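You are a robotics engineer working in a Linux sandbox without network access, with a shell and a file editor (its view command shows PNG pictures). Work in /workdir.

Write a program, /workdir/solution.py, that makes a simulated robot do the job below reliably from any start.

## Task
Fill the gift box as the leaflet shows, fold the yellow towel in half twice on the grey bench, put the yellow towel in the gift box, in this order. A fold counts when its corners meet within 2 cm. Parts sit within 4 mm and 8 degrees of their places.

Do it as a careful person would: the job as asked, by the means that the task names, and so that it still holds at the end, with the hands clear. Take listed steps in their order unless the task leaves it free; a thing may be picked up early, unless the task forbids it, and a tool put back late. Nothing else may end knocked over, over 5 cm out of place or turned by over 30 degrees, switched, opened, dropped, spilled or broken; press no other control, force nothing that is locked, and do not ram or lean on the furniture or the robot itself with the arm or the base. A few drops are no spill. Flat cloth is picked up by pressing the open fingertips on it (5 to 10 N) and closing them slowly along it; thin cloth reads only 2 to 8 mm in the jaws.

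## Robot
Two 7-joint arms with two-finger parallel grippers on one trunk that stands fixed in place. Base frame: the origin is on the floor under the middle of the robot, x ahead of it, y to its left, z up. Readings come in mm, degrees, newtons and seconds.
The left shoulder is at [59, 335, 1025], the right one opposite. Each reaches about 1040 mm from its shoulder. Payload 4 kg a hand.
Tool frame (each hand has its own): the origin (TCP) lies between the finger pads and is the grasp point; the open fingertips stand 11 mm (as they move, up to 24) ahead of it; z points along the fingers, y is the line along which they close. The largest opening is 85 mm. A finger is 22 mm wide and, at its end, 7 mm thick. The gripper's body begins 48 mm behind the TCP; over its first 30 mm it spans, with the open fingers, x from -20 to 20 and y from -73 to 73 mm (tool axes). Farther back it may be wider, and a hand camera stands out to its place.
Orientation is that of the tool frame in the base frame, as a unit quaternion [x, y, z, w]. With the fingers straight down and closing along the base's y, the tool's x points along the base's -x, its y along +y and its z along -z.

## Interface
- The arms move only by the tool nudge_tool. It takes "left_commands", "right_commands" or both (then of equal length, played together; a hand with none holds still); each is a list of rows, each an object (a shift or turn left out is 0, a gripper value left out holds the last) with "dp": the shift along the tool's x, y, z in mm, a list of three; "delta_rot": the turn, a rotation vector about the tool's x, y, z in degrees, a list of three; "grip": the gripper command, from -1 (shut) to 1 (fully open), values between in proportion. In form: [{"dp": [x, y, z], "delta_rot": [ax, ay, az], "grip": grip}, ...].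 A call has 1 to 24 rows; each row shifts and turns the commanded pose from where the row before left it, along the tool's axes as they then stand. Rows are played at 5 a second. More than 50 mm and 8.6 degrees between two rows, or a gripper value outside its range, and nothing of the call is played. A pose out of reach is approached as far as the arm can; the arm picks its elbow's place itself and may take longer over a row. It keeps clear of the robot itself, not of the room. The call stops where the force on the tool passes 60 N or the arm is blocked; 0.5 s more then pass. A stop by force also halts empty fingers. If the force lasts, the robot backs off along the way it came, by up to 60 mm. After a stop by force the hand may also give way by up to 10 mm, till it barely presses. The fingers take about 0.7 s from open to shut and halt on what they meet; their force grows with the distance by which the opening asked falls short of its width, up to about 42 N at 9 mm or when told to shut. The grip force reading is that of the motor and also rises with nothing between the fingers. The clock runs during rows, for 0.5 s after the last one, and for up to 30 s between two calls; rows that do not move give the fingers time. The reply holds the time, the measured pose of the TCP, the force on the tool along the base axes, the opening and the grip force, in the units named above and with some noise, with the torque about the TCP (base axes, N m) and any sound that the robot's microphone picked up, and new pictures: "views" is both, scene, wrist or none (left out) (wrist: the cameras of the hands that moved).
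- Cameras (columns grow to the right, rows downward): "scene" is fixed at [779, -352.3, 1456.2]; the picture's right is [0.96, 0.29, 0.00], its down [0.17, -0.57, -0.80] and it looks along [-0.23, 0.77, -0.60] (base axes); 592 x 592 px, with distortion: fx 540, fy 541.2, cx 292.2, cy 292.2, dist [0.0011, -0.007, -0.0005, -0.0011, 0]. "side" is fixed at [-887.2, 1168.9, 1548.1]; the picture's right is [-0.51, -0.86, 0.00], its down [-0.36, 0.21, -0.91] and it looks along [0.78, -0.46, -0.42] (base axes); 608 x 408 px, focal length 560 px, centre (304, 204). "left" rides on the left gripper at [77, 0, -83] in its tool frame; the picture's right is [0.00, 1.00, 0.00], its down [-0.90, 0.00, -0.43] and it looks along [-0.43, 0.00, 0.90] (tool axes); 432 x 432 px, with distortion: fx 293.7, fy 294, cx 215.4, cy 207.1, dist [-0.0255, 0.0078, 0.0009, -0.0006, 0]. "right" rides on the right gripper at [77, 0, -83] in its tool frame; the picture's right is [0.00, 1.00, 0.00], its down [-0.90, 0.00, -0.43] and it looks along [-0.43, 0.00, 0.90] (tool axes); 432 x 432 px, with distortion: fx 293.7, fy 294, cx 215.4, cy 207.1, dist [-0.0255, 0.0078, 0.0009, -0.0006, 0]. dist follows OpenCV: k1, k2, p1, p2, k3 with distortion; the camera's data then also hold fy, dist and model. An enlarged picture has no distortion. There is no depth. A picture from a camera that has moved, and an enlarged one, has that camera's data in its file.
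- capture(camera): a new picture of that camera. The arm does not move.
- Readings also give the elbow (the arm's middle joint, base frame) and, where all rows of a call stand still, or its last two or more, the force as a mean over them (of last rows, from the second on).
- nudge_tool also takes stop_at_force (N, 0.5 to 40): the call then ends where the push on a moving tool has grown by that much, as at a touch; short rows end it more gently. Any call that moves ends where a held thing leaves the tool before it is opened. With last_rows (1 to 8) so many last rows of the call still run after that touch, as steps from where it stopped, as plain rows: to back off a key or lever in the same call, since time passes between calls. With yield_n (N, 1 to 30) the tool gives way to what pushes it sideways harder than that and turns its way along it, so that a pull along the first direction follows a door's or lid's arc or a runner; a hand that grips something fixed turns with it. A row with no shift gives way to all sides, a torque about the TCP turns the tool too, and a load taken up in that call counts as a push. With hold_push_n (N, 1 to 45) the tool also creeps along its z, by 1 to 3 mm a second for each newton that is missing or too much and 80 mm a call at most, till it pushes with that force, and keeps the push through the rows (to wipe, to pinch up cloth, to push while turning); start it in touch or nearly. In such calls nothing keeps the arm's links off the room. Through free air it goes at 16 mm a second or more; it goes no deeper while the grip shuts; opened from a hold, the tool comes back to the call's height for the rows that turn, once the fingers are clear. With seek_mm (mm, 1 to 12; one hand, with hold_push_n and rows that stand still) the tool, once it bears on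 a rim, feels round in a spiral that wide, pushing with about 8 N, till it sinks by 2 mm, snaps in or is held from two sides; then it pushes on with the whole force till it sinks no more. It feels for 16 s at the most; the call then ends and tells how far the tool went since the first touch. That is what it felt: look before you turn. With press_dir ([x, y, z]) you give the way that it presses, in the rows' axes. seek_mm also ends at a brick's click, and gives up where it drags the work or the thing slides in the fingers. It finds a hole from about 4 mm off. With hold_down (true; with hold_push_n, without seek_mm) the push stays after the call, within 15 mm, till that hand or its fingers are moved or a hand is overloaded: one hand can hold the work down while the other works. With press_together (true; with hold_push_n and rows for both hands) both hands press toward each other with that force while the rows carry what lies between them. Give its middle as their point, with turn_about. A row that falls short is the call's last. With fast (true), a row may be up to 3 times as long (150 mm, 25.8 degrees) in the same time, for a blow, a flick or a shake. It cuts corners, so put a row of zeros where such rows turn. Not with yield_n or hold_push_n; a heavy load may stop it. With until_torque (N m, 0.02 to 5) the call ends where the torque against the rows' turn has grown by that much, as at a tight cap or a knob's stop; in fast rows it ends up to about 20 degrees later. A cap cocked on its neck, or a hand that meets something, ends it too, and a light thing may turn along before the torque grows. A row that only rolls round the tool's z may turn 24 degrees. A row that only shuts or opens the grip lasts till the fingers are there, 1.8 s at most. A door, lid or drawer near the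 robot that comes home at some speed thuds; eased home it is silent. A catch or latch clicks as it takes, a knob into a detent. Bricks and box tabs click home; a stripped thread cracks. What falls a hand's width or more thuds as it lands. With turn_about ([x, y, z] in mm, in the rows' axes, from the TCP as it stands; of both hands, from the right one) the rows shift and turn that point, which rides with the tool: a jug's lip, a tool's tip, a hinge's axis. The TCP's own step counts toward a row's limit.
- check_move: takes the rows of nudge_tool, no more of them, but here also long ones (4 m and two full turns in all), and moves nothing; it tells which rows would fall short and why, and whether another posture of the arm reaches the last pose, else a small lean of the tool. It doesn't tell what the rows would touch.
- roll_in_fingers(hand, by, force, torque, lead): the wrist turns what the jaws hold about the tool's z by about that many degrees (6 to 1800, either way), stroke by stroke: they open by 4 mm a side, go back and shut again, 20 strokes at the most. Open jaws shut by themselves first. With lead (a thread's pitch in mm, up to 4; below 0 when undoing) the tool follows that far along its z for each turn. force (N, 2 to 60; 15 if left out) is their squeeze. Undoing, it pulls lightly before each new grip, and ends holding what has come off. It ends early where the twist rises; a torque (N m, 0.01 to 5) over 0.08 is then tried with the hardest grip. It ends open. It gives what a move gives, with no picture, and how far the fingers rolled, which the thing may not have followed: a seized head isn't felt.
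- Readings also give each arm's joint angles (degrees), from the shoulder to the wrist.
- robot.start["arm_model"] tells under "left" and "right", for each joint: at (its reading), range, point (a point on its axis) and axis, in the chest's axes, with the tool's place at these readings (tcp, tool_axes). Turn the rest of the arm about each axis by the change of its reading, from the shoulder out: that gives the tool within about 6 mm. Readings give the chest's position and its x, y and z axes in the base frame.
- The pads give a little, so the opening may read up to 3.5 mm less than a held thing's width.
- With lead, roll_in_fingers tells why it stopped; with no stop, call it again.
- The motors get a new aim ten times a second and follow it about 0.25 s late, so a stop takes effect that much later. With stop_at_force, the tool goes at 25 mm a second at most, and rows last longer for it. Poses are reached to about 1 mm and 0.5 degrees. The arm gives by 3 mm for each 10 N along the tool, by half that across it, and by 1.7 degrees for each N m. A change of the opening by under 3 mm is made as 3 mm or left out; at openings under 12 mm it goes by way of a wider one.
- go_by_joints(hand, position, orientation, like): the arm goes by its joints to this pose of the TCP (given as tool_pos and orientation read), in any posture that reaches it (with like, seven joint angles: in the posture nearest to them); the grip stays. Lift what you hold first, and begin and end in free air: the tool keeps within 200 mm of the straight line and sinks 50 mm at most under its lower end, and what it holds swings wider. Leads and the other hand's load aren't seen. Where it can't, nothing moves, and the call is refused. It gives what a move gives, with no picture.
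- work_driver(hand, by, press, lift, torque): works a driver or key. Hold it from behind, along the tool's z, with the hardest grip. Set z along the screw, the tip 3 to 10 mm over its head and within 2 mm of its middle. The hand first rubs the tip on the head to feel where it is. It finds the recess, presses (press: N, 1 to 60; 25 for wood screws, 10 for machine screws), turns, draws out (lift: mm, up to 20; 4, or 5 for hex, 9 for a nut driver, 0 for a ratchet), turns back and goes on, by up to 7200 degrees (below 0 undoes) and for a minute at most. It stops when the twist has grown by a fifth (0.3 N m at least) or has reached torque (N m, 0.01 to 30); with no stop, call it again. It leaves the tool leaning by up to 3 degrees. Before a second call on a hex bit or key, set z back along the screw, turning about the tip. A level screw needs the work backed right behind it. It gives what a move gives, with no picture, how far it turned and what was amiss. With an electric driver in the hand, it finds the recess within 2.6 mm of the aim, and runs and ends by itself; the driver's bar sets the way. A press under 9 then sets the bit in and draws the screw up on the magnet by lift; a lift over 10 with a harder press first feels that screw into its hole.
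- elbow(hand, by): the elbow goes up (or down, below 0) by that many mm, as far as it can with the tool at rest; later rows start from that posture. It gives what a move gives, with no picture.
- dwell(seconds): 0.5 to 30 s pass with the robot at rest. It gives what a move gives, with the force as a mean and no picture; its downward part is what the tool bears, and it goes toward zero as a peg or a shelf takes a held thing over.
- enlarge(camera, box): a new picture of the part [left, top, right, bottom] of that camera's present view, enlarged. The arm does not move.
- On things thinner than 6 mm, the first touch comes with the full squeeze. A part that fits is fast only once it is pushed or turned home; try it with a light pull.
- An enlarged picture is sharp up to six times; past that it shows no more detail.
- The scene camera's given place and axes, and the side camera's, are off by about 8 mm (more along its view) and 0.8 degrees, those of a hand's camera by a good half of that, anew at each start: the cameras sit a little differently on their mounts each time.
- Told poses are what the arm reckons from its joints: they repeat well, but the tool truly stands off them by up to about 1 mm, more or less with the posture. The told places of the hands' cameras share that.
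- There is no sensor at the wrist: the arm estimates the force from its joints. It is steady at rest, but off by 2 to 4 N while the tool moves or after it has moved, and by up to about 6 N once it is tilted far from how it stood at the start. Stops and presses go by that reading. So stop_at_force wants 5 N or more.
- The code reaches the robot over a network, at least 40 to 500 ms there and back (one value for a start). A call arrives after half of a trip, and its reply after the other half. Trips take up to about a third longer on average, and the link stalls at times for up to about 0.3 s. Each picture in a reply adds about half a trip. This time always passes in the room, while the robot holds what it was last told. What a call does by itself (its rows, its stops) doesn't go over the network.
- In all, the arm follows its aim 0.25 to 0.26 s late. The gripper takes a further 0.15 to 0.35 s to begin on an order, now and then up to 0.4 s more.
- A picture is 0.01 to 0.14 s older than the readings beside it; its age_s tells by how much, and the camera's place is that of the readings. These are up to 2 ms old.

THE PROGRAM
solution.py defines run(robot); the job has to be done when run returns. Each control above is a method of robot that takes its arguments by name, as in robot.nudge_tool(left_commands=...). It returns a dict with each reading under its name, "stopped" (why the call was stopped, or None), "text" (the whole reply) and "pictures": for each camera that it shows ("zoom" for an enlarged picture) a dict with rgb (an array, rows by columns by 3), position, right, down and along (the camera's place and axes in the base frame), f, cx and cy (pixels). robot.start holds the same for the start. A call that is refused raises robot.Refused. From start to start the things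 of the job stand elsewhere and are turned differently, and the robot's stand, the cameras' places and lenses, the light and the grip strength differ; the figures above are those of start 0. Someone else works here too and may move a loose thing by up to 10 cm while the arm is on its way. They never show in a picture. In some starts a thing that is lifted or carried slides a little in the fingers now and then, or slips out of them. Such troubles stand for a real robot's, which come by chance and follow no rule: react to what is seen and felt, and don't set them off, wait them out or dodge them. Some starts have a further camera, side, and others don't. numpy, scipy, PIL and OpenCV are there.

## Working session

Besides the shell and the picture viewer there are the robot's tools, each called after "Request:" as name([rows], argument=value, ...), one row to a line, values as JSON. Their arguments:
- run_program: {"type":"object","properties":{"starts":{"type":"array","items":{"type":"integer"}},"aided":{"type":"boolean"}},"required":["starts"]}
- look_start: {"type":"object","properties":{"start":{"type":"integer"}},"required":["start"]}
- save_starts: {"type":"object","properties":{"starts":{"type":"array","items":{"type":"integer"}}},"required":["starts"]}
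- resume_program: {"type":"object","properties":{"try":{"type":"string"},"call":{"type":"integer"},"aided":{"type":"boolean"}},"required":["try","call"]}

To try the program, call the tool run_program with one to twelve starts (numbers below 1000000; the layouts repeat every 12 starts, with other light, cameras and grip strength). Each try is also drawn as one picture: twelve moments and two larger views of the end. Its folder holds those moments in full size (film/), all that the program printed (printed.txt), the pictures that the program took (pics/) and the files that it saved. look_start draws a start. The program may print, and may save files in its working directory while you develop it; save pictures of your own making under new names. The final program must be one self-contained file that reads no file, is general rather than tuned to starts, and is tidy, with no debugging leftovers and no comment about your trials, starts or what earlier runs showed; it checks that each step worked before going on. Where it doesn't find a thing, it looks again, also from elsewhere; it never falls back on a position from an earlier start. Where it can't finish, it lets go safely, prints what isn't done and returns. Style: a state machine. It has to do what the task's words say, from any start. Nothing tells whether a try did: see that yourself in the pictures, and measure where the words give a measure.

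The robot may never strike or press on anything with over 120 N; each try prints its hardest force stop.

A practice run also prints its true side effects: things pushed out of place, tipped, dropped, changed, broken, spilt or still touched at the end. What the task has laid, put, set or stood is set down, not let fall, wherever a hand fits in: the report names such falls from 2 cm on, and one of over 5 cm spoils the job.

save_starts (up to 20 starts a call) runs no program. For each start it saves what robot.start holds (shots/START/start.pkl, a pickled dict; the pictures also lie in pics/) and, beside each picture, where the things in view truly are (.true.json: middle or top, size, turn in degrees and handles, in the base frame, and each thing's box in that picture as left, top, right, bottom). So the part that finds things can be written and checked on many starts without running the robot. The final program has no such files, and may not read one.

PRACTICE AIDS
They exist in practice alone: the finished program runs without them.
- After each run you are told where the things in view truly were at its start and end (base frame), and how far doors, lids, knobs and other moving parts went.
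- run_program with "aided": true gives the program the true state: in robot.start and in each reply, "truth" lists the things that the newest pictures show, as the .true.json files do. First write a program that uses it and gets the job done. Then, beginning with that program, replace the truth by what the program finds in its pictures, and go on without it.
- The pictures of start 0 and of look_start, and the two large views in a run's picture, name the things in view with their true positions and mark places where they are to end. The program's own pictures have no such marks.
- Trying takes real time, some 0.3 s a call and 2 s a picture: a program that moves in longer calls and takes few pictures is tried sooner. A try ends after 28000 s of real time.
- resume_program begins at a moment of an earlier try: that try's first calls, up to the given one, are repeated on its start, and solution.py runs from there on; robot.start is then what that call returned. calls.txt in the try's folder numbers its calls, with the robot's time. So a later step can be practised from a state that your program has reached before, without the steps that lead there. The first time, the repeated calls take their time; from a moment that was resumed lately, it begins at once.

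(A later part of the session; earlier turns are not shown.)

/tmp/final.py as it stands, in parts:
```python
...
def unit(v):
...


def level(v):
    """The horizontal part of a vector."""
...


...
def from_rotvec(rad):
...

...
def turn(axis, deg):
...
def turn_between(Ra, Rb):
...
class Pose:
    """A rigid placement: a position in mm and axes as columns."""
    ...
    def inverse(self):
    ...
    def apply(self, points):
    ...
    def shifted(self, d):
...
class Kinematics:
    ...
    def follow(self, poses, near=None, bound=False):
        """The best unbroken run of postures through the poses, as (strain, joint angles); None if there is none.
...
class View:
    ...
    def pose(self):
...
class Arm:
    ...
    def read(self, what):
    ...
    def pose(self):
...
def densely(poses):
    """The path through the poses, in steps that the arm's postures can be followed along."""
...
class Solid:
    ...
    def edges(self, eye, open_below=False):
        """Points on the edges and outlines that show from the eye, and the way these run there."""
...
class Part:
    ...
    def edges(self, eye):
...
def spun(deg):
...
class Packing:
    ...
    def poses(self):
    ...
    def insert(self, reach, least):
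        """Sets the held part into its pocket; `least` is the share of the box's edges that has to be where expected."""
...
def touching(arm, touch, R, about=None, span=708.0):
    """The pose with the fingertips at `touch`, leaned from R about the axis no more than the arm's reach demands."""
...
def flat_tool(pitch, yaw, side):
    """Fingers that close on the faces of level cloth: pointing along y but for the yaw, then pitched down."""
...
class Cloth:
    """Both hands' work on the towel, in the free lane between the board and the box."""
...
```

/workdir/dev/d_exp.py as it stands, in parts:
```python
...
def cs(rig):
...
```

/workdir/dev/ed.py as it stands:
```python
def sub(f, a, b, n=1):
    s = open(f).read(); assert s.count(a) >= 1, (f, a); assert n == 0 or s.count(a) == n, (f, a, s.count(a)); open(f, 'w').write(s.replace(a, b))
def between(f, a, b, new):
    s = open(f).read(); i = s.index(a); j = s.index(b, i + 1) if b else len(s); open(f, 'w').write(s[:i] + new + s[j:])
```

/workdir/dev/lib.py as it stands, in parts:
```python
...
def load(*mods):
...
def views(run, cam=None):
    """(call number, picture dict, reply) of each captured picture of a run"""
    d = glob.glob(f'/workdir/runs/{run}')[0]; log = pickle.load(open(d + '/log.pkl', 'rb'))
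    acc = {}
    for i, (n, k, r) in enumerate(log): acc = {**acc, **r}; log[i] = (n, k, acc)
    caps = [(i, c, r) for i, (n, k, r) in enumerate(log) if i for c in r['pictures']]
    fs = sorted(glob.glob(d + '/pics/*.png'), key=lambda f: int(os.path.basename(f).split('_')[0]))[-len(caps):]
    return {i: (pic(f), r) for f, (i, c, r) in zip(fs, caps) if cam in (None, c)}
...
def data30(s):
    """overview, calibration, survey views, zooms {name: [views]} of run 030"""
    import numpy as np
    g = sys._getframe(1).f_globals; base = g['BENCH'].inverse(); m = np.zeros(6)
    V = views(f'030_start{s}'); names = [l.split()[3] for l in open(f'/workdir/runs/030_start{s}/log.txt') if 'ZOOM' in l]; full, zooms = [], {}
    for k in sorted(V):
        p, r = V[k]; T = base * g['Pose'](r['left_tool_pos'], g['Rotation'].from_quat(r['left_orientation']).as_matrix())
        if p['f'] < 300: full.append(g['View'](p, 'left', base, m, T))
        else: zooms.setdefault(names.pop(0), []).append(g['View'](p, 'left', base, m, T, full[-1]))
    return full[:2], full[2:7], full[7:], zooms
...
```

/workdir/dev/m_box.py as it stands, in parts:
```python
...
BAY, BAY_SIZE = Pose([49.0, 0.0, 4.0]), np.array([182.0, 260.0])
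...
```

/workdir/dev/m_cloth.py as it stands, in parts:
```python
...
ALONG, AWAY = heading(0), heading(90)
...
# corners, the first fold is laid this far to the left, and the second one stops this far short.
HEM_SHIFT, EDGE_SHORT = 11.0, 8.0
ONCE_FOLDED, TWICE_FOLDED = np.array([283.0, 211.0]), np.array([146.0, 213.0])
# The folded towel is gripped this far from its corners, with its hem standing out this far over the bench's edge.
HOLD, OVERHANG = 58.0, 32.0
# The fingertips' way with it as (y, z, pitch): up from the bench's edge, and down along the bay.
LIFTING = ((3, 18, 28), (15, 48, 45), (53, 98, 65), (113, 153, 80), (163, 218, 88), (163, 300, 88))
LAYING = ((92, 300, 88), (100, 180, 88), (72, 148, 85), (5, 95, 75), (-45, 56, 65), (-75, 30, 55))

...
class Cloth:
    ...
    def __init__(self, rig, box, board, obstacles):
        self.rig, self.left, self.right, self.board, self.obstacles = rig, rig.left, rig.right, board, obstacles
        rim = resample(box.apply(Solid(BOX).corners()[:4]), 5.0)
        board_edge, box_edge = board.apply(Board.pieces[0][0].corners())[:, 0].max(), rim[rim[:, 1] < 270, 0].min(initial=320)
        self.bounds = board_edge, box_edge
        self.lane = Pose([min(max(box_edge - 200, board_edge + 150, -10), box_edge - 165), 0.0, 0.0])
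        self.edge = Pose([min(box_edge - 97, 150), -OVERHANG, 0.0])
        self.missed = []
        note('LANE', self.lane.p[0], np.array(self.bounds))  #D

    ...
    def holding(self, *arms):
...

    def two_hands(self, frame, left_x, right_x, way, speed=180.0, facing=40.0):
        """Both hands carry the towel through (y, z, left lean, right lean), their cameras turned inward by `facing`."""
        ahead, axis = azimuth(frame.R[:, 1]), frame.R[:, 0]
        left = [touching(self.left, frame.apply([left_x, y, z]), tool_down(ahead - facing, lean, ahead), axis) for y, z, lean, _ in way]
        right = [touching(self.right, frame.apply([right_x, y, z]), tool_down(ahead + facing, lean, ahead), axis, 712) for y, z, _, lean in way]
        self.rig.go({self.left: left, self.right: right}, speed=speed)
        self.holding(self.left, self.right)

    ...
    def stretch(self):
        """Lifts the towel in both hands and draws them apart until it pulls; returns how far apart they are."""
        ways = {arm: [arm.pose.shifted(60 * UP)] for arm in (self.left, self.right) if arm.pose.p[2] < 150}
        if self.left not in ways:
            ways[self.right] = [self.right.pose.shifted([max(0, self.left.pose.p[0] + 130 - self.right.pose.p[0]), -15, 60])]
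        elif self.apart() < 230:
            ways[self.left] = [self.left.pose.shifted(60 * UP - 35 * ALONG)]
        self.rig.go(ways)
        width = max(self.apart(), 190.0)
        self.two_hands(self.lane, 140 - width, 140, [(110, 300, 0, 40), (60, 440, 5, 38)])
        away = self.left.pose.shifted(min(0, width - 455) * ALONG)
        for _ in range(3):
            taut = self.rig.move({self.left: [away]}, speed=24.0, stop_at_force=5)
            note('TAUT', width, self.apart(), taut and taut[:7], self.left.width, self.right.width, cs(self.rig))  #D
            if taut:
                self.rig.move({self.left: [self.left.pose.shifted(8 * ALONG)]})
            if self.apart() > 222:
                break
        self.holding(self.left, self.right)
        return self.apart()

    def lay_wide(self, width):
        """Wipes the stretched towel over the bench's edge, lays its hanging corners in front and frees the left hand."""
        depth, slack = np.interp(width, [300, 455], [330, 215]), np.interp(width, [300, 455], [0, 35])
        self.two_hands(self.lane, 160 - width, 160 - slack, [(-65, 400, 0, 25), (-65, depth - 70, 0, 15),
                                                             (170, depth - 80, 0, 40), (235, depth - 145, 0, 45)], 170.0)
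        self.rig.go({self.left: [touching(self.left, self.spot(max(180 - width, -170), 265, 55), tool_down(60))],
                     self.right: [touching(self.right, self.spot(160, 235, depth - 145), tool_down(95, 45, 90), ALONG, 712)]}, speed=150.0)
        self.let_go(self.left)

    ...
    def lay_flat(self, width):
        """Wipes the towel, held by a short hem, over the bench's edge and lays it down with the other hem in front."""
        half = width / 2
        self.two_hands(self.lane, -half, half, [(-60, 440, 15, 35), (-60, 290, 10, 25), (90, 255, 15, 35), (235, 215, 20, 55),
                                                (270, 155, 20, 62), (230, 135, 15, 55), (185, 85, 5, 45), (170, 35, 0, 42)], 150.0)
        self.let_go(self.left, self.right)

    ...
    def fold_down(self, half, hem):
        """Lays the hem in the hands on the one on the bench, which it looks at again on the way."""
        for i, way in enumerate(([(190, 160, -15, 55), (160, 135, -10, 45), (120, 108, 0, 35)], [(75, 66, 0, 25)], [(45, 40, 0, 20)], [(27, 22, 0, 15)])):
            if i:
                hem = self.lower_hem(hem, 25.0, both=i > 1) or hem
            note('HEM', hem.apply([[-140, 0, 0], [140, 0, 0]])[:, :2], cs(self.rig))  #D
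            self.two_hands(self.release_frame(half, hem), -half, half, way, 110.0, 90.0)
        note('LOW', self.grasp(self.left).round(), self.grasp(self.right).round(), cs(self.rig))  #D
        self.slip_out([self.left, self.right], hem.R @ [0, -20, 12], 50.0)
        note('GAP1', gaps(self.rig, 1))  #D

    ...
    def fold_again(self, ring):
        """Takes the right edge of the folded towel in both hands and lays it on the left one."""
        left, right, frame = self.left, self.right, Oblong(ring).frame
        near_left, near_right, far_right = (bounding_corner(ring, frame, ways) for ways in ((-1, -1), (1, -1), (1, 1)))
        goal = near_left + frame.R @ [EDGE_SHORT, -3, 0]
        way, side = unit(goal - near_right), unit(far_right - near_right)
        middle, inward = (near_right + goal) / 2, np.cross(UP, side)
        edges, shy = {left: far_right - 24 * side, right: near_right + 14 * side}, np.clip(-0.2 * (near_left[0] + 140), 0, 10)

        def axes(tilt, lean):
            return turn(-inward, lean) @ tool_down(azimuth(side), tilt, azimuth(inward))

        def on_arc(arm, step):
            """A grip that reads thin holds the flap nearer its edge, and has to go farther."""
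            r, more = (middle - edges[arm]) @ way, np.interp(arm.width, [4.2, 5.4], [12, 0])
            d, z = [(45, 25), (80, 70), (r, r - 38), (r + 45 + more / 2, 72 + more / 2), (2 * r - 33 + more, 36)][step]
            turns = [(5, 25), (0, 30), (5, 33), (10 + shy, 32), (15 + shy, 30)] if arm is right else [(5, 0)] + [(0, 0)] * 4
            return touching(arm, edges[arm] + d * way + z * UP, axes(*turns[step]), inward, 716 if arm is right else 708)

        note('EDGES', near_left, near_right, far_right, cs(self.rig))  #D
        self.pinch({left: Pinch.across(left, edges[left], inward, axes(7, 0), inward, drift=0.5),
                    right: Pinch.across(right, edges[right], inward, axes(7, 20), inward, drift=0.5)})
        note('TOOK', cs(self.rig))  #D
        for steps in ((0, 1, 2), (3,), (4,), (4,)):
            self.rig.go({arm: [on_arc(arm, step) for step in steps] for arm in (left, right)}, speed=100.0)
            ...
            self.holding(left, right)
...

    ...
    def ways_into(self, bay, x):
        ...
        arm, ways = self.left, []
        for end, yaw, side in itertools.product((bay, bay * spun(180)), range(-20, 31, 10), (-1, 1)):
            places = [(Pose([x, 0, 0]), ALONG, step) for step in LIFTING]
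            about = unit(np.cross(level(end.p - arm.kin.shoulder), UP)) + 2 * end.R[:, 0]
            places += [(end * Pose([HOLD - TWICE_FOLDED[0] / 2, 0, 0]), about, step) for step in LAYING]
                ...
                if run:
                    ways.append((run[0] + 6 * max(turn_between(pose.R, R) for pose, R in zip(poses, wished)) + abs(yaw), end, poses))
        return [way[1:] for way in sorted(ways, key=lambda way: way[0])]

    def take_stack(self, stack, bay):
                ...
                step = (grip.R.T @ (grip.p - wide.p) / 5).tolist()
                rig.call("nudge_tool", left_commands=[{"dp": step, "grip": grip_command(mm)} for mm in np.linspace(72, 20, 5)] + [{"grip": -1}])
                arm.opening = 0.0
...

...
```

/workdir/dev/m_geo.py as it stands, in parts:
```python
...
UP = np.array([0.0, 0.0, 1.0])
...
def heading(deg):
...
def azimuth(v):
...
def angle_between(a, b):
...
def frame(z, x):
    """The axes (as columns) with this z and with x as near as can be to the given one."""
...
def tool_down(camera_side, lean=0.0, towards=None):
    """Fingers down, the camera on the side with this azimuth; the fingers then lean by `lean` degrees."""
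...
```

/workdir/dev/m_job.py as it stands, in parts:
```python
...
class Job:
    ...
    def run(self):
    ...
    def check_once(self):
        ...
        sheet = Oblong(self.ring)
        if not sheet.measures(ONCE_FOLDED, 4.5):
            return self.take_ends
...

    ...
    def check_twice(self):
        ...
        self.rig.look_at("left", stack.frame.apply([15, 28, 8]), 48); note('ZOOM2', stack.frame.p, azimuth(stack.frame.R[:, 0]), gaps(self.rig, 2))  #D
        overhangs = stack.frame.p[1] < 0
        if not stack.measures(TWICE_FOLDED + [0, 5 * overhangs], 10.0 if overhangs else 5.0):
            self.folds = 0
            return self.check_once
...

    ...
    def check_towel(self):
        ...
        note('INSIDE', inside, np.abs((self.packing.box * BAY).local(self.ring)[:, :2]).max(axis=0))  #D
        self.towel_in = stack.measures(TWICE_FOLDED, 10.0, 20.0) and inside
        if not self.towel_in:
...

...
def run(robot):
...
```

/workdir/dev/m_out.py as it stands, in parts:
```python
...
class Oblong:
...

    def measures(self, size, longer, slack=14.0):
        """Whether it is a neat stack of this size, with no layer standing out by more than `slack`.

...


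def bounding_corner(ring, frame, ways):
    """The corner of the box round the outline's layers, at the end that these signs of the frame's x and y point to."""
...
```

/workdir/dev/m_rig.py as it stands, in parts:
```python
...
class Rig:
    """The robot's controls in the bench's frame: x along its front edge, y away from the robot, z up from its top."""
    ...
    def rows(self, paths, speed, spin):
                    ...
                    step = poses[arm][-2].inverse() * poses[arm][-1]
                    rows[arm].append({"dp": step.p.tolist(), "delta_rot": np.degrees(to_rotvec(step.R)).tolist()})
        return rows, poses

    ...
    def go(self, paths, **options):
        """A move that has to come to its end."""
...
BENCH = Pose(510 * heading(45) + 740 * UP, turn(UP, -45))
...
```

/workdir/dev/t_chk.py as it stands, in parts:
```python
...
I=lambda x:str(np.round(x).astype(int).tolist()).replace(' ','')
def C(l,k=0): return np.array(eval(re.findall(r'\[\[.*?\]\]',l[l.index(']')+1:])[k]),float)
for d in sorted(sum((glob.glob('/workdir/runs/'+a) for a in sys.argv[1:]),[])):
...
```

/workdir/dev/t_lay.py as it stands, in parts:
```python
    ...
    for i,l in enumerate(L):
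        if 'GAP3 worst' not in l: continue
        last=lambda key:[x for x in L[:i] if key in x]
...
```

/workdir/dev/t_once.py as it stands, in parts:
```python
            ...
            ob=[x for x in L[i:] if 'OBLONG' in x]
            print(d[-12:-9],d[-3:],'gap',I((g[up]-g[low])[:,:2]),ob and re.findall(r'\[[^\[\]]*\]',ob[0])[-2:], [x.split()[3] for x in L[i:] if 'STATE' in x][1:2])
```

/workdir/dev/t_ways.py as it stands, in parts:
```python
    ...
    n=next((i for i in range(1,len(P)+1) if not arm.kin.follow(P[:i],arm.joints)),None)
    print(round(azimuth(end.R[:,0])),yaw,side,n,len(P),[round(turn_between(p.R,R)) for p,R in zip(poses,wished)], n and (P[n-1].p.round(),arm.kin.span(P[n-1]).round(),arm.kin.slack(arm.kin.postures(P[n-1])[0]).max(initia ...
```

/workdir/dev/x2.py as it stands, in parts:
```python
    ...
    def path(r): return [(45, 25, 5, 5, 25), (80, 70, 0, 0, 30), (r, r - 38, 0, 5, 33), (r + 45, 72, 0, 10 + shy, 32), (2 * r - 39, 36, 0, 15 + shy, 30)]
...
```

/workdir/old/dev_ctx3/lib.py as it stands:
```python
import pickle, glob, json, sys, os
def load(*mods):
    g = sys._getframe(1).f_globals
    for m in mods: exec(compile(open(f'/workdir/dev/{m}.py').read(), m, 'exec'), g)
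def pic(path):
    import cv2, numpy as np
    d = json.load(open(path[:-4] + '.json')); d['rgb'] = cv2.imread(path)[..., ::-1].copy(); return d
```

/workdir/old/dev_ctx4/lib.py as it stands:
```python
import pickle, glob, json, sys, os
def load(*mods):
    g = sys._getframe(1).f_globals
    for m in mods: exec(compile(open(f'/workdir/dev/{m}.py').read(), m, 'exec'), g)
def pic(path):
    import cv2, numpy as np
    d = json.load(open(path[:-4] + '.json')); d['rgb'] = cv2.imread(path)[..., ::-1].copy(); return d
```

```bash
cd /workdir/dev; sed -i 's/arm.kin.span(P\[n-1\]).round()/round(arm.kin.span(P[n-1]))/' t_ways.py; python3 t_ways.py; python3 - <<'E'
import pickle
log=pickle.load(open('/workdir/runs/051_start126/log.pkl','rb')); print(log[0][2]['arm_model']['left']['range'])
E
```

```text
19 -20 -1 3 24 [8, 27, 0, 0, 0, 0, 16, 6, 0, 0, 0, 0] (array([114., -11.,  42.]), 210, np.float64(-99.0))
19 -20 1 3 24 [8, 27, 0, 0, 0, 0, 16, 6, 0, 0, 0, 0] (array([114., -11.,  42.]), 210, np.float64(-99.0))
19 -10 -1 None 23 [0, 5, 0, 0, 0, 0, 29, 19, 13, 2, 0, 0] None
19 -10 1 None 23 [0, 5, 0, 0, 0, 0, 29, 19, 13, 2, 0, 0] None
19 0 -1 unreach
19 0 1 unreach
19 10 -1 unreach
19 10 1 unreach
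19 20 -1 unreach
19 20 1 unreach
19 30 -1 unreach
19 30 1 unreach
-161 -20 -1 unreach
-161 -20 1 unreach
-161 -10 -1 unreach
-161 -10 1 unreach
-161 0 -1 unreach
-161 0 1 unreach
-161 10 -1 unreach
-161 10 1 unreach
-161 20 -1 unreach
-161 20 1 unreach
-161 30 -1 unreach
-161 30 1 unreach
[[-175.0, 175.0], [-126.0, 126.0], [-175.0, 175.0], [2.0, 145.0], [-175.0, 175.0], [-117.0, 117.0], [-175.0, 175.0]]
```

```bash
cd /workdir/dev; cat > t_ways.py <<'E'
from lib import *
import time
load('m_geo','m_kin','m_rig','d_exp','m_col','m_out','m_box','m_part','m_hand','m_plan','m_pack','m_cloth')
note=lambda *a:None
log=pickle.load(open('/workdir/runs/051_start126/log.pkl','rb'))
class R: start={**log[0][2],'pictures':{}}
rig=Rig(R,BENCH); acc={}
for n,k,r in log[:421]: acc.update(r)
rig.readings.update(acc); arm=rig.left
def ways(bay,x,wt):
    out=[]
    for end, yaw, side in itertools.product((bay, bay * spun(180)), range(-20, 31, 10), (-1,)):
        places = [(Pose([x, 0, 0]), ALONG, step) for step in LIFTING]
        about = unit(np.cross(level(end.p - arm.kin.shoulder), UP)) + wt * end.R[:, 0]
        places += [(end * Pose([HOLD - TWICE_FOLDED[0] / 2, 0, 0]), about, step) for step in LAYING]
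        wished = [place.R @ flat_tool(pitch, yaw, side) for place, _, (_, _, pitch) in places]
        try: poses = [touching(arm, place.apply([0, y, z]), R, about, 714) for (place, about, (y, z, _)), R in zip(places, wished)]
        except Trouble: continue
        if arm.kin.follow(densely([poses[0].shifted([0, -45, -20]), *poses]),arm.joints): out.append((round(max(turn_between(p.R,R) for p,R in zip(poses,wished))),yaw))
    return f'{len(out)}:{min(out) if out else "-"}'.replace(' ','')
for bx,by in ((270,190),(340,200),(405,200),(435,215)):
  for rot in range(-180,180,30):
    box=Pose([bx,by,0],turn(UP,rot+15)); c=Cloth(rig,box,Pose([-304,180,0]),[])
    print(bx,rot+15,*[ways(box*BAY,c.edge.p[0]-73+HOLD,w) for w in (2,0.8,0)],end=' | ')
  print()
E
time python3 t_ways.py
```

```text
270 -165 2:(17,20) 2:(15,20) 2:(15,20) | 270 -135 2:(0,30) 4:(0,30) 4:(0,30) | 270 -105 2:(0,20) 2:(0,20) 2:(0,20) | 270 -75 3:(1,30) 3:(1,30) 3:(1,30) | 270 -45 3:(17,20) 3:(17,20) 3:(17,20) | 270 -15 3:(27,20) 2:(26,20) 3:(26,20) | 270 15 1:(39,20) 2:(33,20) 2:(32,20) | 270 45 2:(0,30) 2:(0,30) 4:(0,30) | 270 75 2:(0,30) 2:(0,30) 4:(0,30) | 270 105 2:(5,30) 2:(5,30) 2:(5,30) | 270 135 3:(14,20) 3:(14,20) 3:(14,20) | 270 165 3:(17,20) 2:(16,20) 3:(16,20) | 
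340 -165 3:(20,10) 3:(18,10) 3:(18,10) | 340 -135 3:(0,10) 4:(0,10) 6:(0,10) | 340 -105 3:(0,30) 3:(0,30) 5:(0,30) | 340 -75 6:(13,30) 4:(13,30) 6:(13,30) | 340 -45 4:(25,10) 4:(25,10) 4:(25,10) | 340 -15 3:(33,10) 3:(31,10) 4:(31,10) | 340 15 1:(43,10) 2:(35,10) 3:(32,10) | 340 45 2:(0,30) 2:(0,30) 5:(0,30) | 340 75 3:(6,30) 3:(5,30) 6:(5,30) | 340 105 5:(17,30) 4:(16,30) 6:(16,30) | 340 135 4:(23,10) 4:(23,10) 4:(23,10) | 340 165 4:(22,10) 3:(21,10) 4:(22,10) | 
405 -165 4:(11,-10) 5:(9,-10) 6:(8,-10) | 405 -135 3:(0,20) 3:(0,20) 7:(0,20) | 405 -105 5:(5,30) 5:(5,30) 9:(4,30) | 405 -75 8:(24,30) 5:(24,30) 8:(24,30) | 405 -45 6:(32,0) 4:(32,0) 6:(32,0) | 405 -15 5:(30,-10) 5:(28,-10) 8:(27,-10) | 405 15 2:(29,-10) 3:(24,-10) 6:(22,-10) | 405 45 1:(6,30) 1:(5,30) 5:(4,30) | 405 75 5:(17,30) 5:(15,30) 9:(15,30) | 405 105 7:(27,30) 5:(27,30) 8:(27,30) | 405 135 6:(30,0) 6:(30,0) 6:(30,0) | 405 165 6:(20,-10) 5:(20,-10) 8:(19,-10) | 
435 -165 3:(17,-10) 4:(14,-10) 6:(13,-10) | 435 -135 3:(0,30) 3:(0,30) 9:(0,30) | 435 -105 5:(11,30) 5:(10,30) 9:(10,30) | 435 -75 8:(30,30) 5:(30,30) 8:(31,20) | 435 -45 8:(36,-10) 5:(36,-10) 8:(36,-10) | 435 -15 4:(35,-10) 5:(33,-10) 8:(33,-10) | 435 15 1:(37,-10) 2:(29,-10) 6:(27,-10) | 435 45 1:(15,30) 1:(11,30) 6:(10,30) | 435 75 5:(23,30) 5:(21,30) 9:(21,30) | 435 105 6:(33,30) 5:(33,30) 8:(34,30) | 435 135 8:(35,-10) 8:(35,-10) 8:(35,-10) | 435 165 5:(26,-10) 5:(25,-10) 8:(24,-10) | 
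real	1m13.853s
user	1m13.923s
sys	0m0.144s
```

```bash
cd /workdir/dev; cat > t_lay2.py <<'E'
from lib import *
import re
load('m_geo','m_kin','m_rig'); base=BENCH.inverse()
I=lambda x:str(np.round(x).astype(int).tolist()).replace(' ','')
def C(l,k=0): return np.array(eval(re.findall(r'\[\[.*?\]\]',l[l.index(']')+1:])[k]),float)
for d in sorted(sum((glob.glob('/workdir/runs/'+a) for a in sys.argv[1:]),[])):
    L=open(d+'/log.txt').read().split('\n'); log=pickle.load(open(d+'/log.pkl','rb'))
    for i,l in enumerate(L):
        if 'GAP3 worst' not in l: continue
        last=lambda key:[x for x in L[:i] if key in x]
        e=C(last('EDGES')[-1],-1); g2=C(last('GAP2')[-1]); lf=list(np.argsort(e[:,0])[:2]); rt=list(np.argsort(e[:,0])[2:])
        LL,UL=sorted(lf,key=lambda j:e[j,2]); LR,UR=sorted(rt,key=lambda j:e[j,2]); B=C(l,1)
        legs=last('] LEG')[-3:]; k0,k1=[int(x[1:].split()[0]) for x in legs[1:]]
        r=log[k0][2]; P=base*Pose(r['left_tool_pos'],Rotation.from_quat(r['left_orientation']).as_matrix()); path=[]
        for k in range(k0+1,k1+1):
            for row in log[k][1].get('left_commands',[]): P=P*Pose(row['dp'],from_rotvec(np.radians(row['delta_rot']))); path.append(P)
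        out=[]
        for z in (180,148,95,35):
            P=min(path,key=lambda P:abs(P.apply([0,0,24])[2]-z)); n=P.R[:,1]*np.sign(P.R[2,1]); out.append(np.degrees(np.arccos(P.R[2,1]*np.sign(path[-1].R[2,1]))))
        ob=[x for x in L[i:] if 'OBLONG' in x][0]; v=[eval(t) for t in re.findall(r'\[[^\[\]]*\]',ob)[1:]]
        dl=lambda j:(B[j]-B[UL])[1]-(g2[j]-g2[UL])[1]
        print(d[-12:-9],d[-3:],'tilt',I(out),'shear LL,UR,LR',I([dl(LL),dl(UR),dl(LR)]),'x0,y0',I(v[0][:2]),'far',round(v[0][1]+v[1][1]),'az',ob.split(']')[2].split()[0])
E
python3 t_lay2.py '047_*' '048_*' '049_*' '051_*' | sort -k4
```

```text
051 131 tilt [62,66,75,55] shear LL,UR,LR [-2,4,-1] x0,y0 [-74,-104] far 110 az -2.7
049 119 tilt [62,66,75,55] shear LL,UR,LR [-6,0,-6] x0,y0 [-78,-108] far 106 az -2.1
049 109 tilt [67,72,75,55] shear LL,UR,LR [-3,6,1] x0,y0 [-70,-104] far 108 az -1.1
049 116 tilt [67,72,75,55] shear LL,UR,LR [3,6,3] x0,y0 [-77,-105] far 106 az -2.0
/04 t73 tilt [68,72,75,55] shear LL,UR,LR [-2,-4,6] x0,y0 [-73,-103] far 108 az -2.1
051 121 tilt [68,72,75,55] shear LL,UR,LR [-7,6,3] x0,y0 [-69,-107] far 109 az -0.9
051 128 tilt [68,73,75,55] shear LL,UR,LR [-1,5,2] x0,y0 [-74,-100] far 109 az 1.7
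/04 t80 tilt [68,73,75,55] shear LL,UR,LR [-7,-3,-5] x0,y0 [-77,-99] far 112 az -3.3
/04 t81 tilt [70,76,75,55] shear LL,UR,LR [-3,6,0] x0,y0 [-79,-110] far 107 az 0.6
051 129 tilt [70,76,75,55] shear LL,UR,LR [-5,3,0] x0,y0 [-74,-106] far 108 az 0.3
049 117 tilt [70,76,75,55] shear LL,UR,LR [-6,1,-2] x0,y0 [-69,-106] far 107 az 3.1
/04 t78 tilt [71,72,73,55] shear LL,UR,LR [-16,2,5] x0,y0 [-70,-105] far 103 az -2.3
051 126 tilt [71,73,73,55] shear LL,UR,LR [-4,5,1] x0,y0 [-75,-107] far 107 az -2.0
051 130 tilt [72,75,72,55] shear LL,UR,LR [-5,1,-1] x0,y0 [-77,-112] far 99 az 3.3
/04 t82 tilt [73,76,72,55] shear LL,UR,LR [-3,4,-3] x0,y0 [-81,-113] far 99 az 3.2
/04 t89 tilt [79,84,75,55] shear LL,UR,LR [-14,1,-1] x0,y0 [-75,-107] far 110 az 0.8
049 113 tilt [79,84,75,55] shear LL,UR,LR [-6,2,1] x0,y0 [-76,-106] far 103 az 1.0
/04 t91 tilt [81,81,72,55] shear LL,UR,LR [-12,3,-4] x0,y0 [-74,-116] far 98 az 5.9
051 122 tilt [84,85,75,55] shear LL,UR,LR [-14,3,2] x0,y0 [-75,-109] far 108 az 2.7
049 110 tilt [84,85,75,55] shear LL,UR,LR [-9,3,4] x0,y0 [-75,-109] far 104 az 1.6
/04 t72 tilt [86,82,72,55] shear LL,UR,LR [-12,2,-3] x0,y0 [-81,-114] far 96 az 2.5
049 112 tilt [86,82,72,55] shear LL,UR,LR [-15,3,-1] x0,y0 [-80,-107] far 104 az 1.7
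051 120 tilt [86,82,72,55] shear LL,UR,LR [-17,5,2] x0,y0 [-79,-119] far 99 az 4.2
051 124 tilt [86,82,72,55] shear LL,UR,LR [-8,3,-1] x0,y0 [-76,-114] far 102 az 3.8
049 108 tilt [87,83,72,55] shear LL,UR,LR [-10,-7,-4] x0,y0 [-72,-114] far 100 az 4.2
049 111 tilt [87,83,72,55] shear LL,UR,LR [-11,1,-5] x0,y0 [-74,-114] far 102 az 3.5
```

```bash
cd /workdir/dev; for a in 127:478 127:500 127:380 123:568 125:500 125:359 123:535 127:445; do grep -h "^\[${a#*:} .*TIPS" /workdir/runs/051_start${a%:*}/log.txt | cut -c1-240; done; cat t_nc.py | head -30; python3 t_A.py B 6 300 051_start123 051_start125 051_start127 051_start124 049_start108 049_start114 049_start118 049_start116
```

```text
[478 800.4] TIPS (-97,59 f0.2 d354 c2[2, 2, 1]) (144,121 f0.5 d144 c0[0, 3, 2])
[500 855.0] TIPS (-119,138 f0.7 d342 c1[-12, 44, -1]) (124,95 f0.8 d174 c3[0, 6, -1])
[380 591.5] TIPS (-100,60 f0.2 d355 c2[1, 2, -1]) (157,146 f1.8 d119 c0[1, 3, -1])
[568 1014.3] TIPS (-144,54 f1.1 d356 c0[3, 0, -1]) (102,135 f1.0 d132 c2[0, 3, -1])
[500 1000.6] TIPS (-116,60 f0.5 d353 c2[0, 2, 0]) (150,167 f0.3 d101 c0[-9, 1, 20])
[359 675.2] TIPS (-120,61 f0.3 d354 c2[1, 2, 0]) (147,181 f0.4 d91 c0[-8, 0, 20])
[535 948.2] TIPS (-105,86 f0.6 d311 c3[1, 1, 0])
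[445 734.8] TIPS (-132,129 f0.0 d357 c1[2, 2, -1]) (149,140 f1.5 d128 c3[2, 58, 8])
import glob,re,numpy as np
for d in sorted(glob.glob('/workdir/runs/04[78]_*')):
    L=[l for l in open(d+'/log.txt').read().split('\n') if '  . ' not in l]
    out=[]
    for i,l in enumerate(L):
        if 'TAUT' in l and 'TAUT' not in L[i+1]:
            w=float(l.split()[4]); C=np.array(eval(l[l.index('[['):])); top=np.argsort(-C[:,2])[:2]; top=top[np.argsort(-C[top,0])]
            kind={(0,1):'L',(2,3):'L',(0,3):'S',(1,2):'S'}.get(tuple(sorted(top)),'D')+('' if C[top,2].min()>405 else '?')
            s=f"{kind}{w:.0f}"
            nxt=[x for x in L[i+1:i+4] if x.strip()]
            if 'TIPS' in nxt[0]:
                want={0:3,3:0,1:2,2:1}[top[0]]
                t=[m for m in re.findall(r'\((-?\d+),(-?\d+) f(\S+) d(\d+) c(\d)\[([^\]]*)\]',nxt[0]) if int(m[4])==want and np.linalg.norm(eval(m[5]))<20]
                s+=':'+(f"({t[0][0]},{t[0][1]})" if t else '-')+('+' if 'PINCH' in nxt[1] else 'x')
            out.append(s)
    lane=[l.split()[3] for l in L if 'LANE' in l]
    print(d[-11:],lane[:1],' '.join(out))
```

View /workdir/v/a.png

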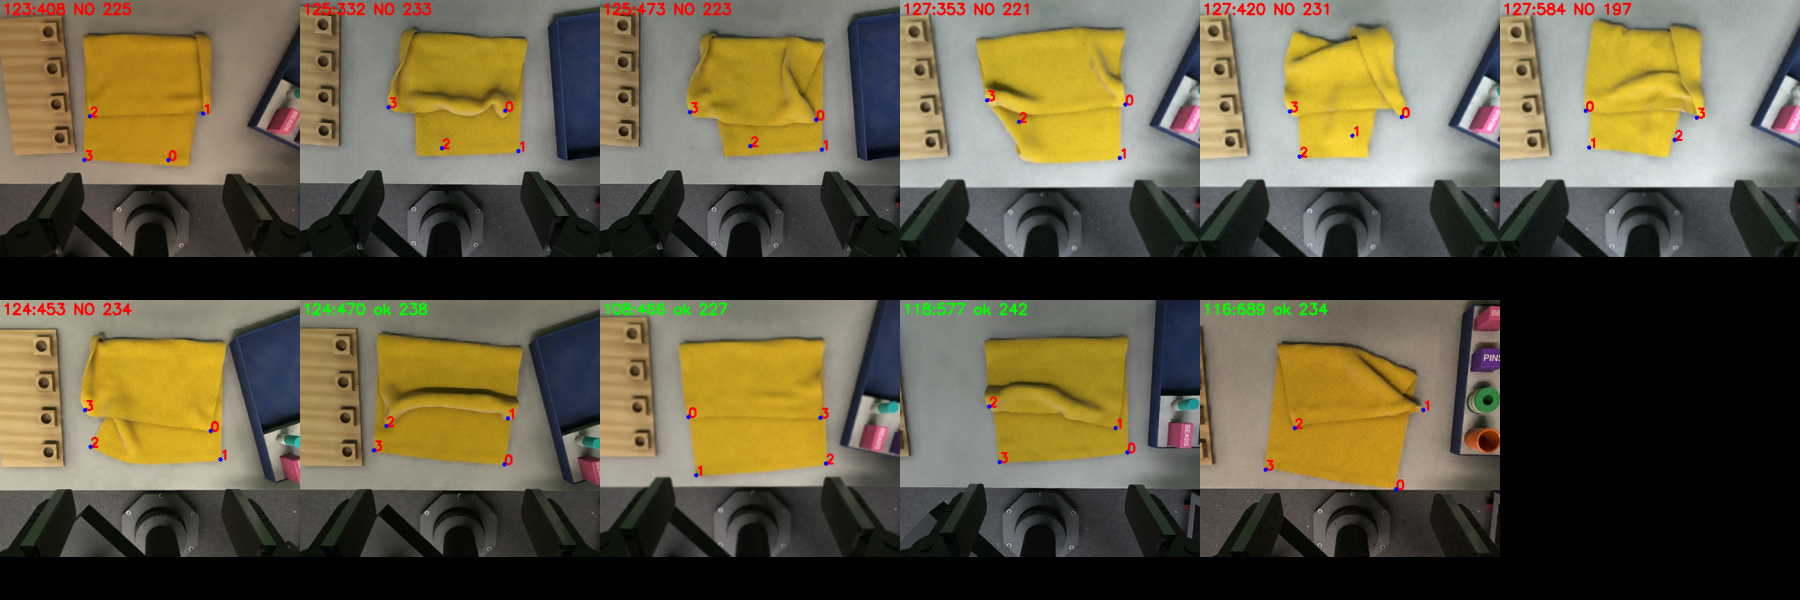

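```bash
cd /workdir/dev; python3 - <<'E'
import glob,pickle
for d in sorted(glob.glob('/workdir/runs/04[789]_*')+glob.glob('/workdir/runs/051_*')):
    L=open(d+'/log.txt').read().split('\n'); log=pickle.load(open(d+'/log.pkl','rb'))
    for i,l in enumerate(L):
        if 'GAP2 worst' in l:
            p=[x.split()[5] for x in L[:i] if '] PINCH' in x][-2:]; low=[x for x in L[:i] if ' LOW ' in x][-1]; k=int(low[1:].split()[0]); r=log[k][2]
            print(d[-12:].split('/')[-1].replace('_start',':'),p,r['left_width'],r['right_width'],'gap',l.split()[4],low[low.index('LOW')+4:low.index('[[')].replace('.0',''))
E
```

```text
047:72 ['7.5', '7.2'] 7.5 5.2 gap 17 [-124, 231, 31] [-120, 58, 29] 
047:73 ['7.1', '6.1'] 6.8 6.1 gap 21 [-22, 236, 32] [-22, 61, 30] 
047:78 ['7.6', '6.5'] 7.3 5.9 gap 19 [-71, 227, 31] [-78, 53, 25] 
047:80 ['7.7', '7.3'] 7.3 6.4 gap 15 [-128, 232, 31] [-138, 59, 32] 
047:81 ['6.8', '6.5'] 6.8 6.0 gap 14 [-99, 231, 33] [-101, 56, 29] 
047:82 ['7.7', '7.2'] 6.7 6.5 gap 16 [-39, 230, 33] [-36, 59, 31] 
048:89 ['7.1', '7.1'] 7.1 6.4 gap 13 [-91, 225, 31] [-86, 52, 29] 
048:91 ['8.8', '6.5'] 8.8 6.0 gap 15 [-65, 226, 32] [-57, 51, 30] 
049:108 ['7.2', '4.8'] 6.8 4.3 gap 28 [-135, 198, 32] [-96, 31, 29] 
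049:109 ['6.8', '6.8'] 6.4 6.4 gap 14 [-20, 215, 33] [-3, 42, 29] 
049:110 ['10.8', '8.5'] 10.8 5.9 gap 20 [-122, 227, 30] [-124, 52, 27] 
049:111 ['7.3', '7.6'] 6.9 6.9 gap 13 [-124, 220, 31] [-109, 47, 27] 
049:112 ['8.8', '7.2'] 8.5 6.4 gap 15 [-173, 229, 31] [-167, 54, 28] 
049:113 ['7.4', '7.0'] 7.0 6.6 gap 14 [-91, 221, 30] [-80, 47, 28] 
049:115 ['6.7', '7.8'] 6.3 6.7 gap 18 [-71, 224, 32] [-54, 51, 27] 
049:116 ['6.7', '6.7'] 6.7 4.8 gap 22 [-112, 233, 32] [-115, 56, 26] 
049:117 ['7.6', '7.9'] 7.2 6.8 gap 19 [-113, 214, 30] [-101, 41, 29] 
049:118 ['7.1', '6.8'] 6.8 4.1 gap 25 [-48, 222, 32] [-32, 51, 29] 
049:119 ['6.4', '6.8'] 6.4 6.0 gap 14 [-93, 220, 32] [-80, 48, 32] 
051:120 ['7.9', '6.0'] 7.7 4.3 gap 14 [-123, 219, 36] [-126, 44, 36] 
051:121 ['7.6', '6.3'] 7.6 5.0 gap 27 [-34, 234, 36] [-31, 63, 37] 
051:122 ['8.3', '7.1'] 8.0 6.5 gap 27 [-126, 225, 36] [-118, 51, 37] 
051:124 ['7.9', '7.9'] 7.2 6.8 gap 15 [-188, 208, 36] [-170, 36, 35] 
051:126 ['7.5', '6.3'] 7.2 6.0 gap 27 [-82, 236, 37] [-77, 63, 37] 
051:128 ['7.1', '6.5'] 6.5 6.5 gap 26 [-114, 222, 35] [-104, 48, 36] 
051:129 ['8.1', '7.6'] 7.3 6.7 gap 13 [-116, 223, 36] [-104, 52, 37] 
051:130 ['6.3', '7.3'] 5.9 6.3 gap 13 [-46, 231, 36] [-39, 58, 36] 
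051:131 ['6.8', '7.3'] 6.8 5.9 gap 14 [-98, 217, 35] [-83, 45, 36] 
```

```bash
cd /workdir/dev; cat > /tmp/e1.py <<'E'
import sys; sys.path.insert(0,'/workdir/dev')
from ed import sub, between
f='/workdir/dev/m_cloth.py'
sub(f,'HEM_SHIFT, EDGE_SHORT = 11.0, 8.0','HEM_SHIFT, EDGE_SHORT = 11.0, 9.0')
sub(f,'np.array([283.0, 211.0]), np.array([146.0, 213.0])','np.array([284.0, 209.0]), np.array([146.0, 211.0])')
sub(f,'''LAYING = ((92, 300, 88), (100, 180, 88), (72, 148, 85), (5, 95, 75), (-45, 56, 65), (-75, 30, 55))''',
'''LAYING = ((92, 300, 88), (98, 215, 62), (98, 180, 60), (72, 148, 60), (5, 95, 60), (-45, 56, 58), (-75, 30, 55))''')
sub(f,'''# The fingertips' way with it as (y, z, pitch): up from the bench's edge, and down along the bay.''',
'''# The fingertips' way with it as (y, z, pitch): up from the bench's edge, and down along the bay.
# The flatter the fingers point as it lands, the less its layers slide on each other.''')
s=open(f).read()
a=s.index('        def on_arc(arm, step):'); b=s.index("        note('EDGES'")
s=s[:a]+'''        def path(arm, turns, span):
            r = (middle - edges[arm]) @ way
            arc = [(45, 25), (80, 70), (r, r - 38), (r + 45, 72), (2 * r - 33, 36)]
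            return [touching(arm, edges[arm] + d * way + z * UP, axes(*pair), inward, span) for (d, z), pair in zip(arc, turns)]

'''+s[b:]
a=s.index('        for steps in ((0, 1, 2)'); b=s.index("        note('LOW'",a)
s=s[:a]+'''        self.rig.go({left: path(left, [(5, 0)] + [(0, 0)] * 4, 708),
                     right: path(right, [(5, 25), (0, 30), (5, 33), (10 + shy, 32), (15 + shy, 30)], 716)}, speed=100.0)
        self.holding(left, right)
        note('ARC', left.width, right.width, cs(self.rig))  #D
        # A grip that reads thin holds the flap nearer its edge, and has to go farther.
        more = {arm: np.interp(arm.width, [4.2, 5.2], [13, 0]) for arm in (left, right)}
        if any(more.values()):
            self.rig.go({arm: [arm.pose.shifted(mm * way)] for arm, mm in more.items()}, speed=60.0)
'''+s[b:]
open(f,'w').write(s)
sub(f,'[EDGE_SHORT, -3, 0]','[EDGE_SHORT, -4, 0]')
sub(f,'''        for i, way in enumerate(([(190, 160, -15, 55), (160, 135, -10, 45), (120, 108, 0, 35)], [(75, 66, 0, 25)], [(45, 40, 0, 20)], [(27, 22, 0, 15)])):
''','''        legs = [(190, 180, -15, 55), (160, 170, -10, 45), (122, 146, 0, 35)], [(75, 87, 0, 25)], [(45, 46, 0, 20)], [(27, 22, 0, 15)]
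        k = coin(0.6, 1.0); note('RAISE', k)  #D
        legs = [[(y, {190: 160 + 25 * k, 160: 135 + 43 * k, 122: 108 + 48 * k, 75: 66 + 26 * k, 45: 40 + 8 * k}.get(y, z), a, b) for y, z, a, b in leg] for leg in legs]  #D
        for i, way in enumerate(legs):
''')
# hands' facing
sub(f,'''    def two_hands(self, frame, left_x, right_x, way, speed=180.0, facing=40.0):
        """Both hands carry the towel through (y, z, left lean, right lean), their cameras turned inward by `facing`."""
        ahead, axis = azimuth(frame.R[:, 1]), frame.R[:, 0]
        left = [touching(self.left, frame.apply([left_x, y, z]), tool_down(ahead - facing, lean, ahead), axis) for y, z, lean, _ in way]
        right = [touching(self.right, frame.apply([right_x, y, z]), tool_down(ahead + facing, lean, ahead), axis, 712) for y, z, _, lean in way]
''','''    def two_hands(self, frame, left_x, right_x, way, speed=180.0, facing=(90.0, 90.0)):
        """Both hands carry the towel through (y, z, left lean, right lean), their cameras turned inward by `facing`."""
        ahead, axis = azimuth(frame.R[:, 1]), frame.R[:, 0]
        left = [touching(self.left, frame.apply([left_x, y, z]), tool_down(ahead - facing[0], lean, ahead), axis) for y, z, lean, _ in way]
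        right = [touching(self.right, frame.apply([right_x, y, z]), tool_down(ahead + facing[1], lean, ahead), axis, 712) for y, z, _, lean in way]
''')
s=open(f).read()
for sp in ('200.0','150.0','100.0','110.0'): s=s.replace(f'{sp}, 90.0)',f'{sp})')
open(f,'w').write(s)
sub(f,'''        self.missed = []
        note('LANE\'''','''        self.missed, self.facing = [], None
        note('LANE\'''')
sub(f,'''        ways = {arm: [arm.pose.shifted(60 * UP)] for arm in (self.left, self.right) if arm.pose.p[2] < 150}
''','''        # A corner that is turned too far from the way it was taken rolls its edge under.
        self.facing = (-25.0 if angle_between(level(self.left.pose.R[:, 0]), heading(160)) < 35 else 40.0), 40.0
        note('FACING', azimuth(self.left.pose.R[:, 0]), azimuth(self.right.pose.R[:, 0]), self.facing)  #D
        ways = {arm: [arm.pose.shifted(60 * UP)] for arm in (self.left, self.right) if arm.pose.p[2] < 150}
''')
sub(f,'[(110, 300, 0, 40), (60, 440, 5, 38)])','[(110, 300, 0, 40), (60, 440, 5, 38)], 180.0, self.facing)')
sub(f,'(235, depth - 145, 0, 45)], 170.0)','(235, depth - 145, 0, 45)], 170.0, self.facing)')
sub(f,'(170, 35, 0, 42)], 150.0)','(170, 35, 0, 42)], 150.0, self.facing)')
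sub(f,'''        for end, yaw, side in itertools.product((bay, bay * spun(180)), range(-20, 31, 10), (-1, 1)):
''','''        for end, yaw, side, square in itertools.product((bay, bay * spun(180)), range(-20, 31, 10), (-1, 1), (2, 0)):
''')
sub(f,'UP)) + 2 * end.R[:, 0]','UP)) + square * end.R[:, 0]')
sub(f,'''                    ways.append((run[0] + 6 * max(turn_between(pose.R, R) for pose, R in zip(poses, wished)) + abs(yaw), end, poses))
''','''                    lean = max(turn_between(pose.R, R) for pose, R in zip(poses, wished))
                    ways.append((run[0] + 6 * lean + abs(yaw) - 30 * square, end, poses))
''')
f='/workdir/dev/m_out.py'
s=open(f).read()
a=s.index('    def measures('); b=s.index('def bounding_corner')
s=s[:a]+'''    def measures(self, size, excess, slack=14.0):
        """Whether it is a neat stack of this size, with no layer standing out by more than `slack`.

        Edges that miss each other make it larger, by half as much; `excess` is how much of that may be, in x and y."""
        note('OBLONG', self.frame.p, azimuth(self.frame.R[:, 0]), self.size, self.overall, f'{self.fill:.3f}')  #D
        return ((self.size > size - 9) & (self.size < size + excess) & (self.overall < size + slack)).all() and self.fill > 0.88


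'''+s[b:]
open(f,'w').write(s)
f='/workdir/dev/m_job.py'
sub(f,'sheet.measures(ONCE_FOLDED, 4.5)','sheet.measures(ONCE_FOLDED, [6.0, 4.0])')
sub(f,'''        overhangs = stack.frame.p[1] < 0
        if not stack.measures(TWICE_FOLDED + [0, 5 * overhangs], 10.0 if overhangs else 5.0):
''','''        overhangs = stack.frame.p[1] < 0
        if not (stack.measures(TWICE_FOLDED + [2, 6], [6.0, 10.0]) if overhangs else stack.measures(TWICE_FOLDED, [3.8, 6.0])):
''')
sub(f,'stack.measures(TWICE_FOLDED, 10.0, 20.0)','stack.measures(TWICE_FOLDED, [6.0, 7.5], 12.5)')
E
python3 /tmp/e1.py; cat >> d_exp.py <<'E'
def coin(*options):
    import os
    return options[os.urandom(1)[0] % len(options)]
E
grep -n "two_hands" m_cloth.py | cut -c1-190; grep -n "def tool_down" -A8 m_geo.py; grep -h -A1 "ZOOM2" /workdir/runs/051_*/log.txt | grep OBLONG | cut -d' ' -f4- ; grep -h -A3 "STATE slide_to_edge" /dev/null; for d in /workdir/runs/049_*; do grep -E "STATE|OBLONG" $d/log.txt | grep -B1 "STATE put_towel_in" | grep OBLONG | cut -d' ' -f4-; done
```

```text
147:    def two_hands(self, frame, left_x, right_x, way, speed=180.0, facing=(90.0, 90.0)):
247:        self.two_hands(self.lane, 140 - width, 140, [(110, 300, 0, 40), (60, 440, 5, 38)], 180.0, self.facing)
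262:        self.two_hands(self.lane, 160 - width, 160 - slack, [(-65, 400, 0, 25), (-65, depth - 70, 0, 15),
298:        self.two_hands(self.lane, -half, half, [(-60, 440, 15, 35), (-60, 290, 10, 25), (90, 255, 15, 35), (235, 215, 20, 55),
327:        self.two_hands(self.lane, -half, half, [(50, 50, 0, 10), (50, 200, 0, 30)], 200.0)
332:        self.two_hands(self.lane, -half, half, [(50, 330, 10, 35), (10, 400, 15, 35)], 200.0)
333:        self.two_hands(self.lane, -half, half, [(-60, 400, 15, 25), (-60, 270, 10, 15), (90, 235, 10, 35), (255, 228, 5, 60)], 150.0)
334:        self.two_hands(self.lane, -half, half, [(272, 180, -15, 62)], 100.0)
373:            self.two_hands(self.release_frame(half, hem), -half, half, way, 110.0)
73:def tool_down(camera_side, lean=0.0, towards=None):
74-    """Fingers down, the camera on the side with this azimuth; the fingers then lean by `lean` degrees."""
75-    R = frame(-UP, heading(camera_side))
76-    return turn(np.cross(heading(camera_side if towards is None else towards), UP), lean) @ R
77-
78-
79-class Pose:
80-    """A rigid placement: a position in mm and axes as columns."""
81-
[-171.3, 32.5, 0.0] -0.4 [146.5, 210.0] [149.8, 213.6] 0.957
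[10.8, -37.5, 0.0] 0.2 [145.9, 214.4] [151.4, 218.9] 0.940
[-86.5, 49.6, 0.0] -0.7 [150.5, 212.3] [154.6, 217.5] 0.949
[73.2, -37.3, 0.0] 0.3 [150.6, 217.4] [157.1, 221.8] 0.935
[-170.5, 35.1, 0.0] 1.9 [151.7, 212.6] [153.8, 217.7] 0.957
[3.2, -35.7, 0.0] 0.8 [151.2, 218.0] [155.2, 222.7] 0.949
[-218.1, 14.6, 0.0] 7.2 [147.3, 214.2] [150.5, 218.4] 0.952
[-68.4, -36.7, 0.0] 0.3 [147.3, 217.6] [150.5, 221.5] 0.955
[-135.2, 49.4, 0.0] -0.7 [151.6, 212.0] [155.3, 216.0] 0.954
[53.0, -36.5, 0.0] 0.2 [150.8, 217.6] [157.3, 220.9] 0.936
[52.8, -35.9, 0.0] 0.3 [151.3, 216.7] [157.3, 222.2] 0.932
[53.4, -36.4, 0.0] 0.5 [151.4, 216.8] [156.0, 221.0] 0.943
[-157.7, 31.5, 0.0] 3.1 [150.2, 211.0] [154.5, 214.4] 0.949
[25.5, -34.9, 0.0] 0.4 [150.2, 215.8] [155.3, 217.2] 0.950
[-140.8, 32.9, 0.0] 5.0 [144.2, 211.9] [148.1, 216.6] 0.951
[13.4, -35.6, 0.0] -0.4 [146.2, 217.9] [149.3, 221.4] 0.955
[-79.8, 42.5, 0.0] 4.4 [145.9, 210.3] [149.1, 214.0] 0.957
[76.5, -35.1, 0.0] 0.1 [146.0, 215.3] [150.0, 218.3] 0.953
[-127.7, 25.6, 0.0] 5.3 [147.5, 212.8] [149.5, 217.5] 0.958
[41.6, -36.9, 0.0] -0.3 [147.2, 218.6] [150.9, 221.6] 0.954
[8.2, -38.7, 0.0] 0.8 [144.8, 220.0] [155.0, 224.7] 0.902
[77.0, -35.6, 0.0] 0.9 [146.3, 214.3] [152.6, 218.1] 0.940
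[7.6, -35.5, 0.0] 0.3 [146.1, 216.6] [148.7, 218.5] 0.961
[23.7, -36.9, 0.0] 0.4 [144.5, 217.5] [150.0, 220.9] 0.941
[-67.9, -33.3, 0.0] -0.9 [144.0, 216.5] [148.8, 220.6] 0.943
[51.3, -36.8, 0.0] 0.2 [143.1, 216.4] [147.4, 220.4] 0.949
[28.5, -35.4, 0.0] 0.5 [142.1, 212.6] [147.7, 217.2] 0.935
[7.7, -35.3, 0.0] -0.6 [148.4, 219.6] [154.7, 223.0] 0.938
[45.3, -36.6, 0.0] 0.9 [145.5, 217.9] [151.5, 220.9] 0.944
```

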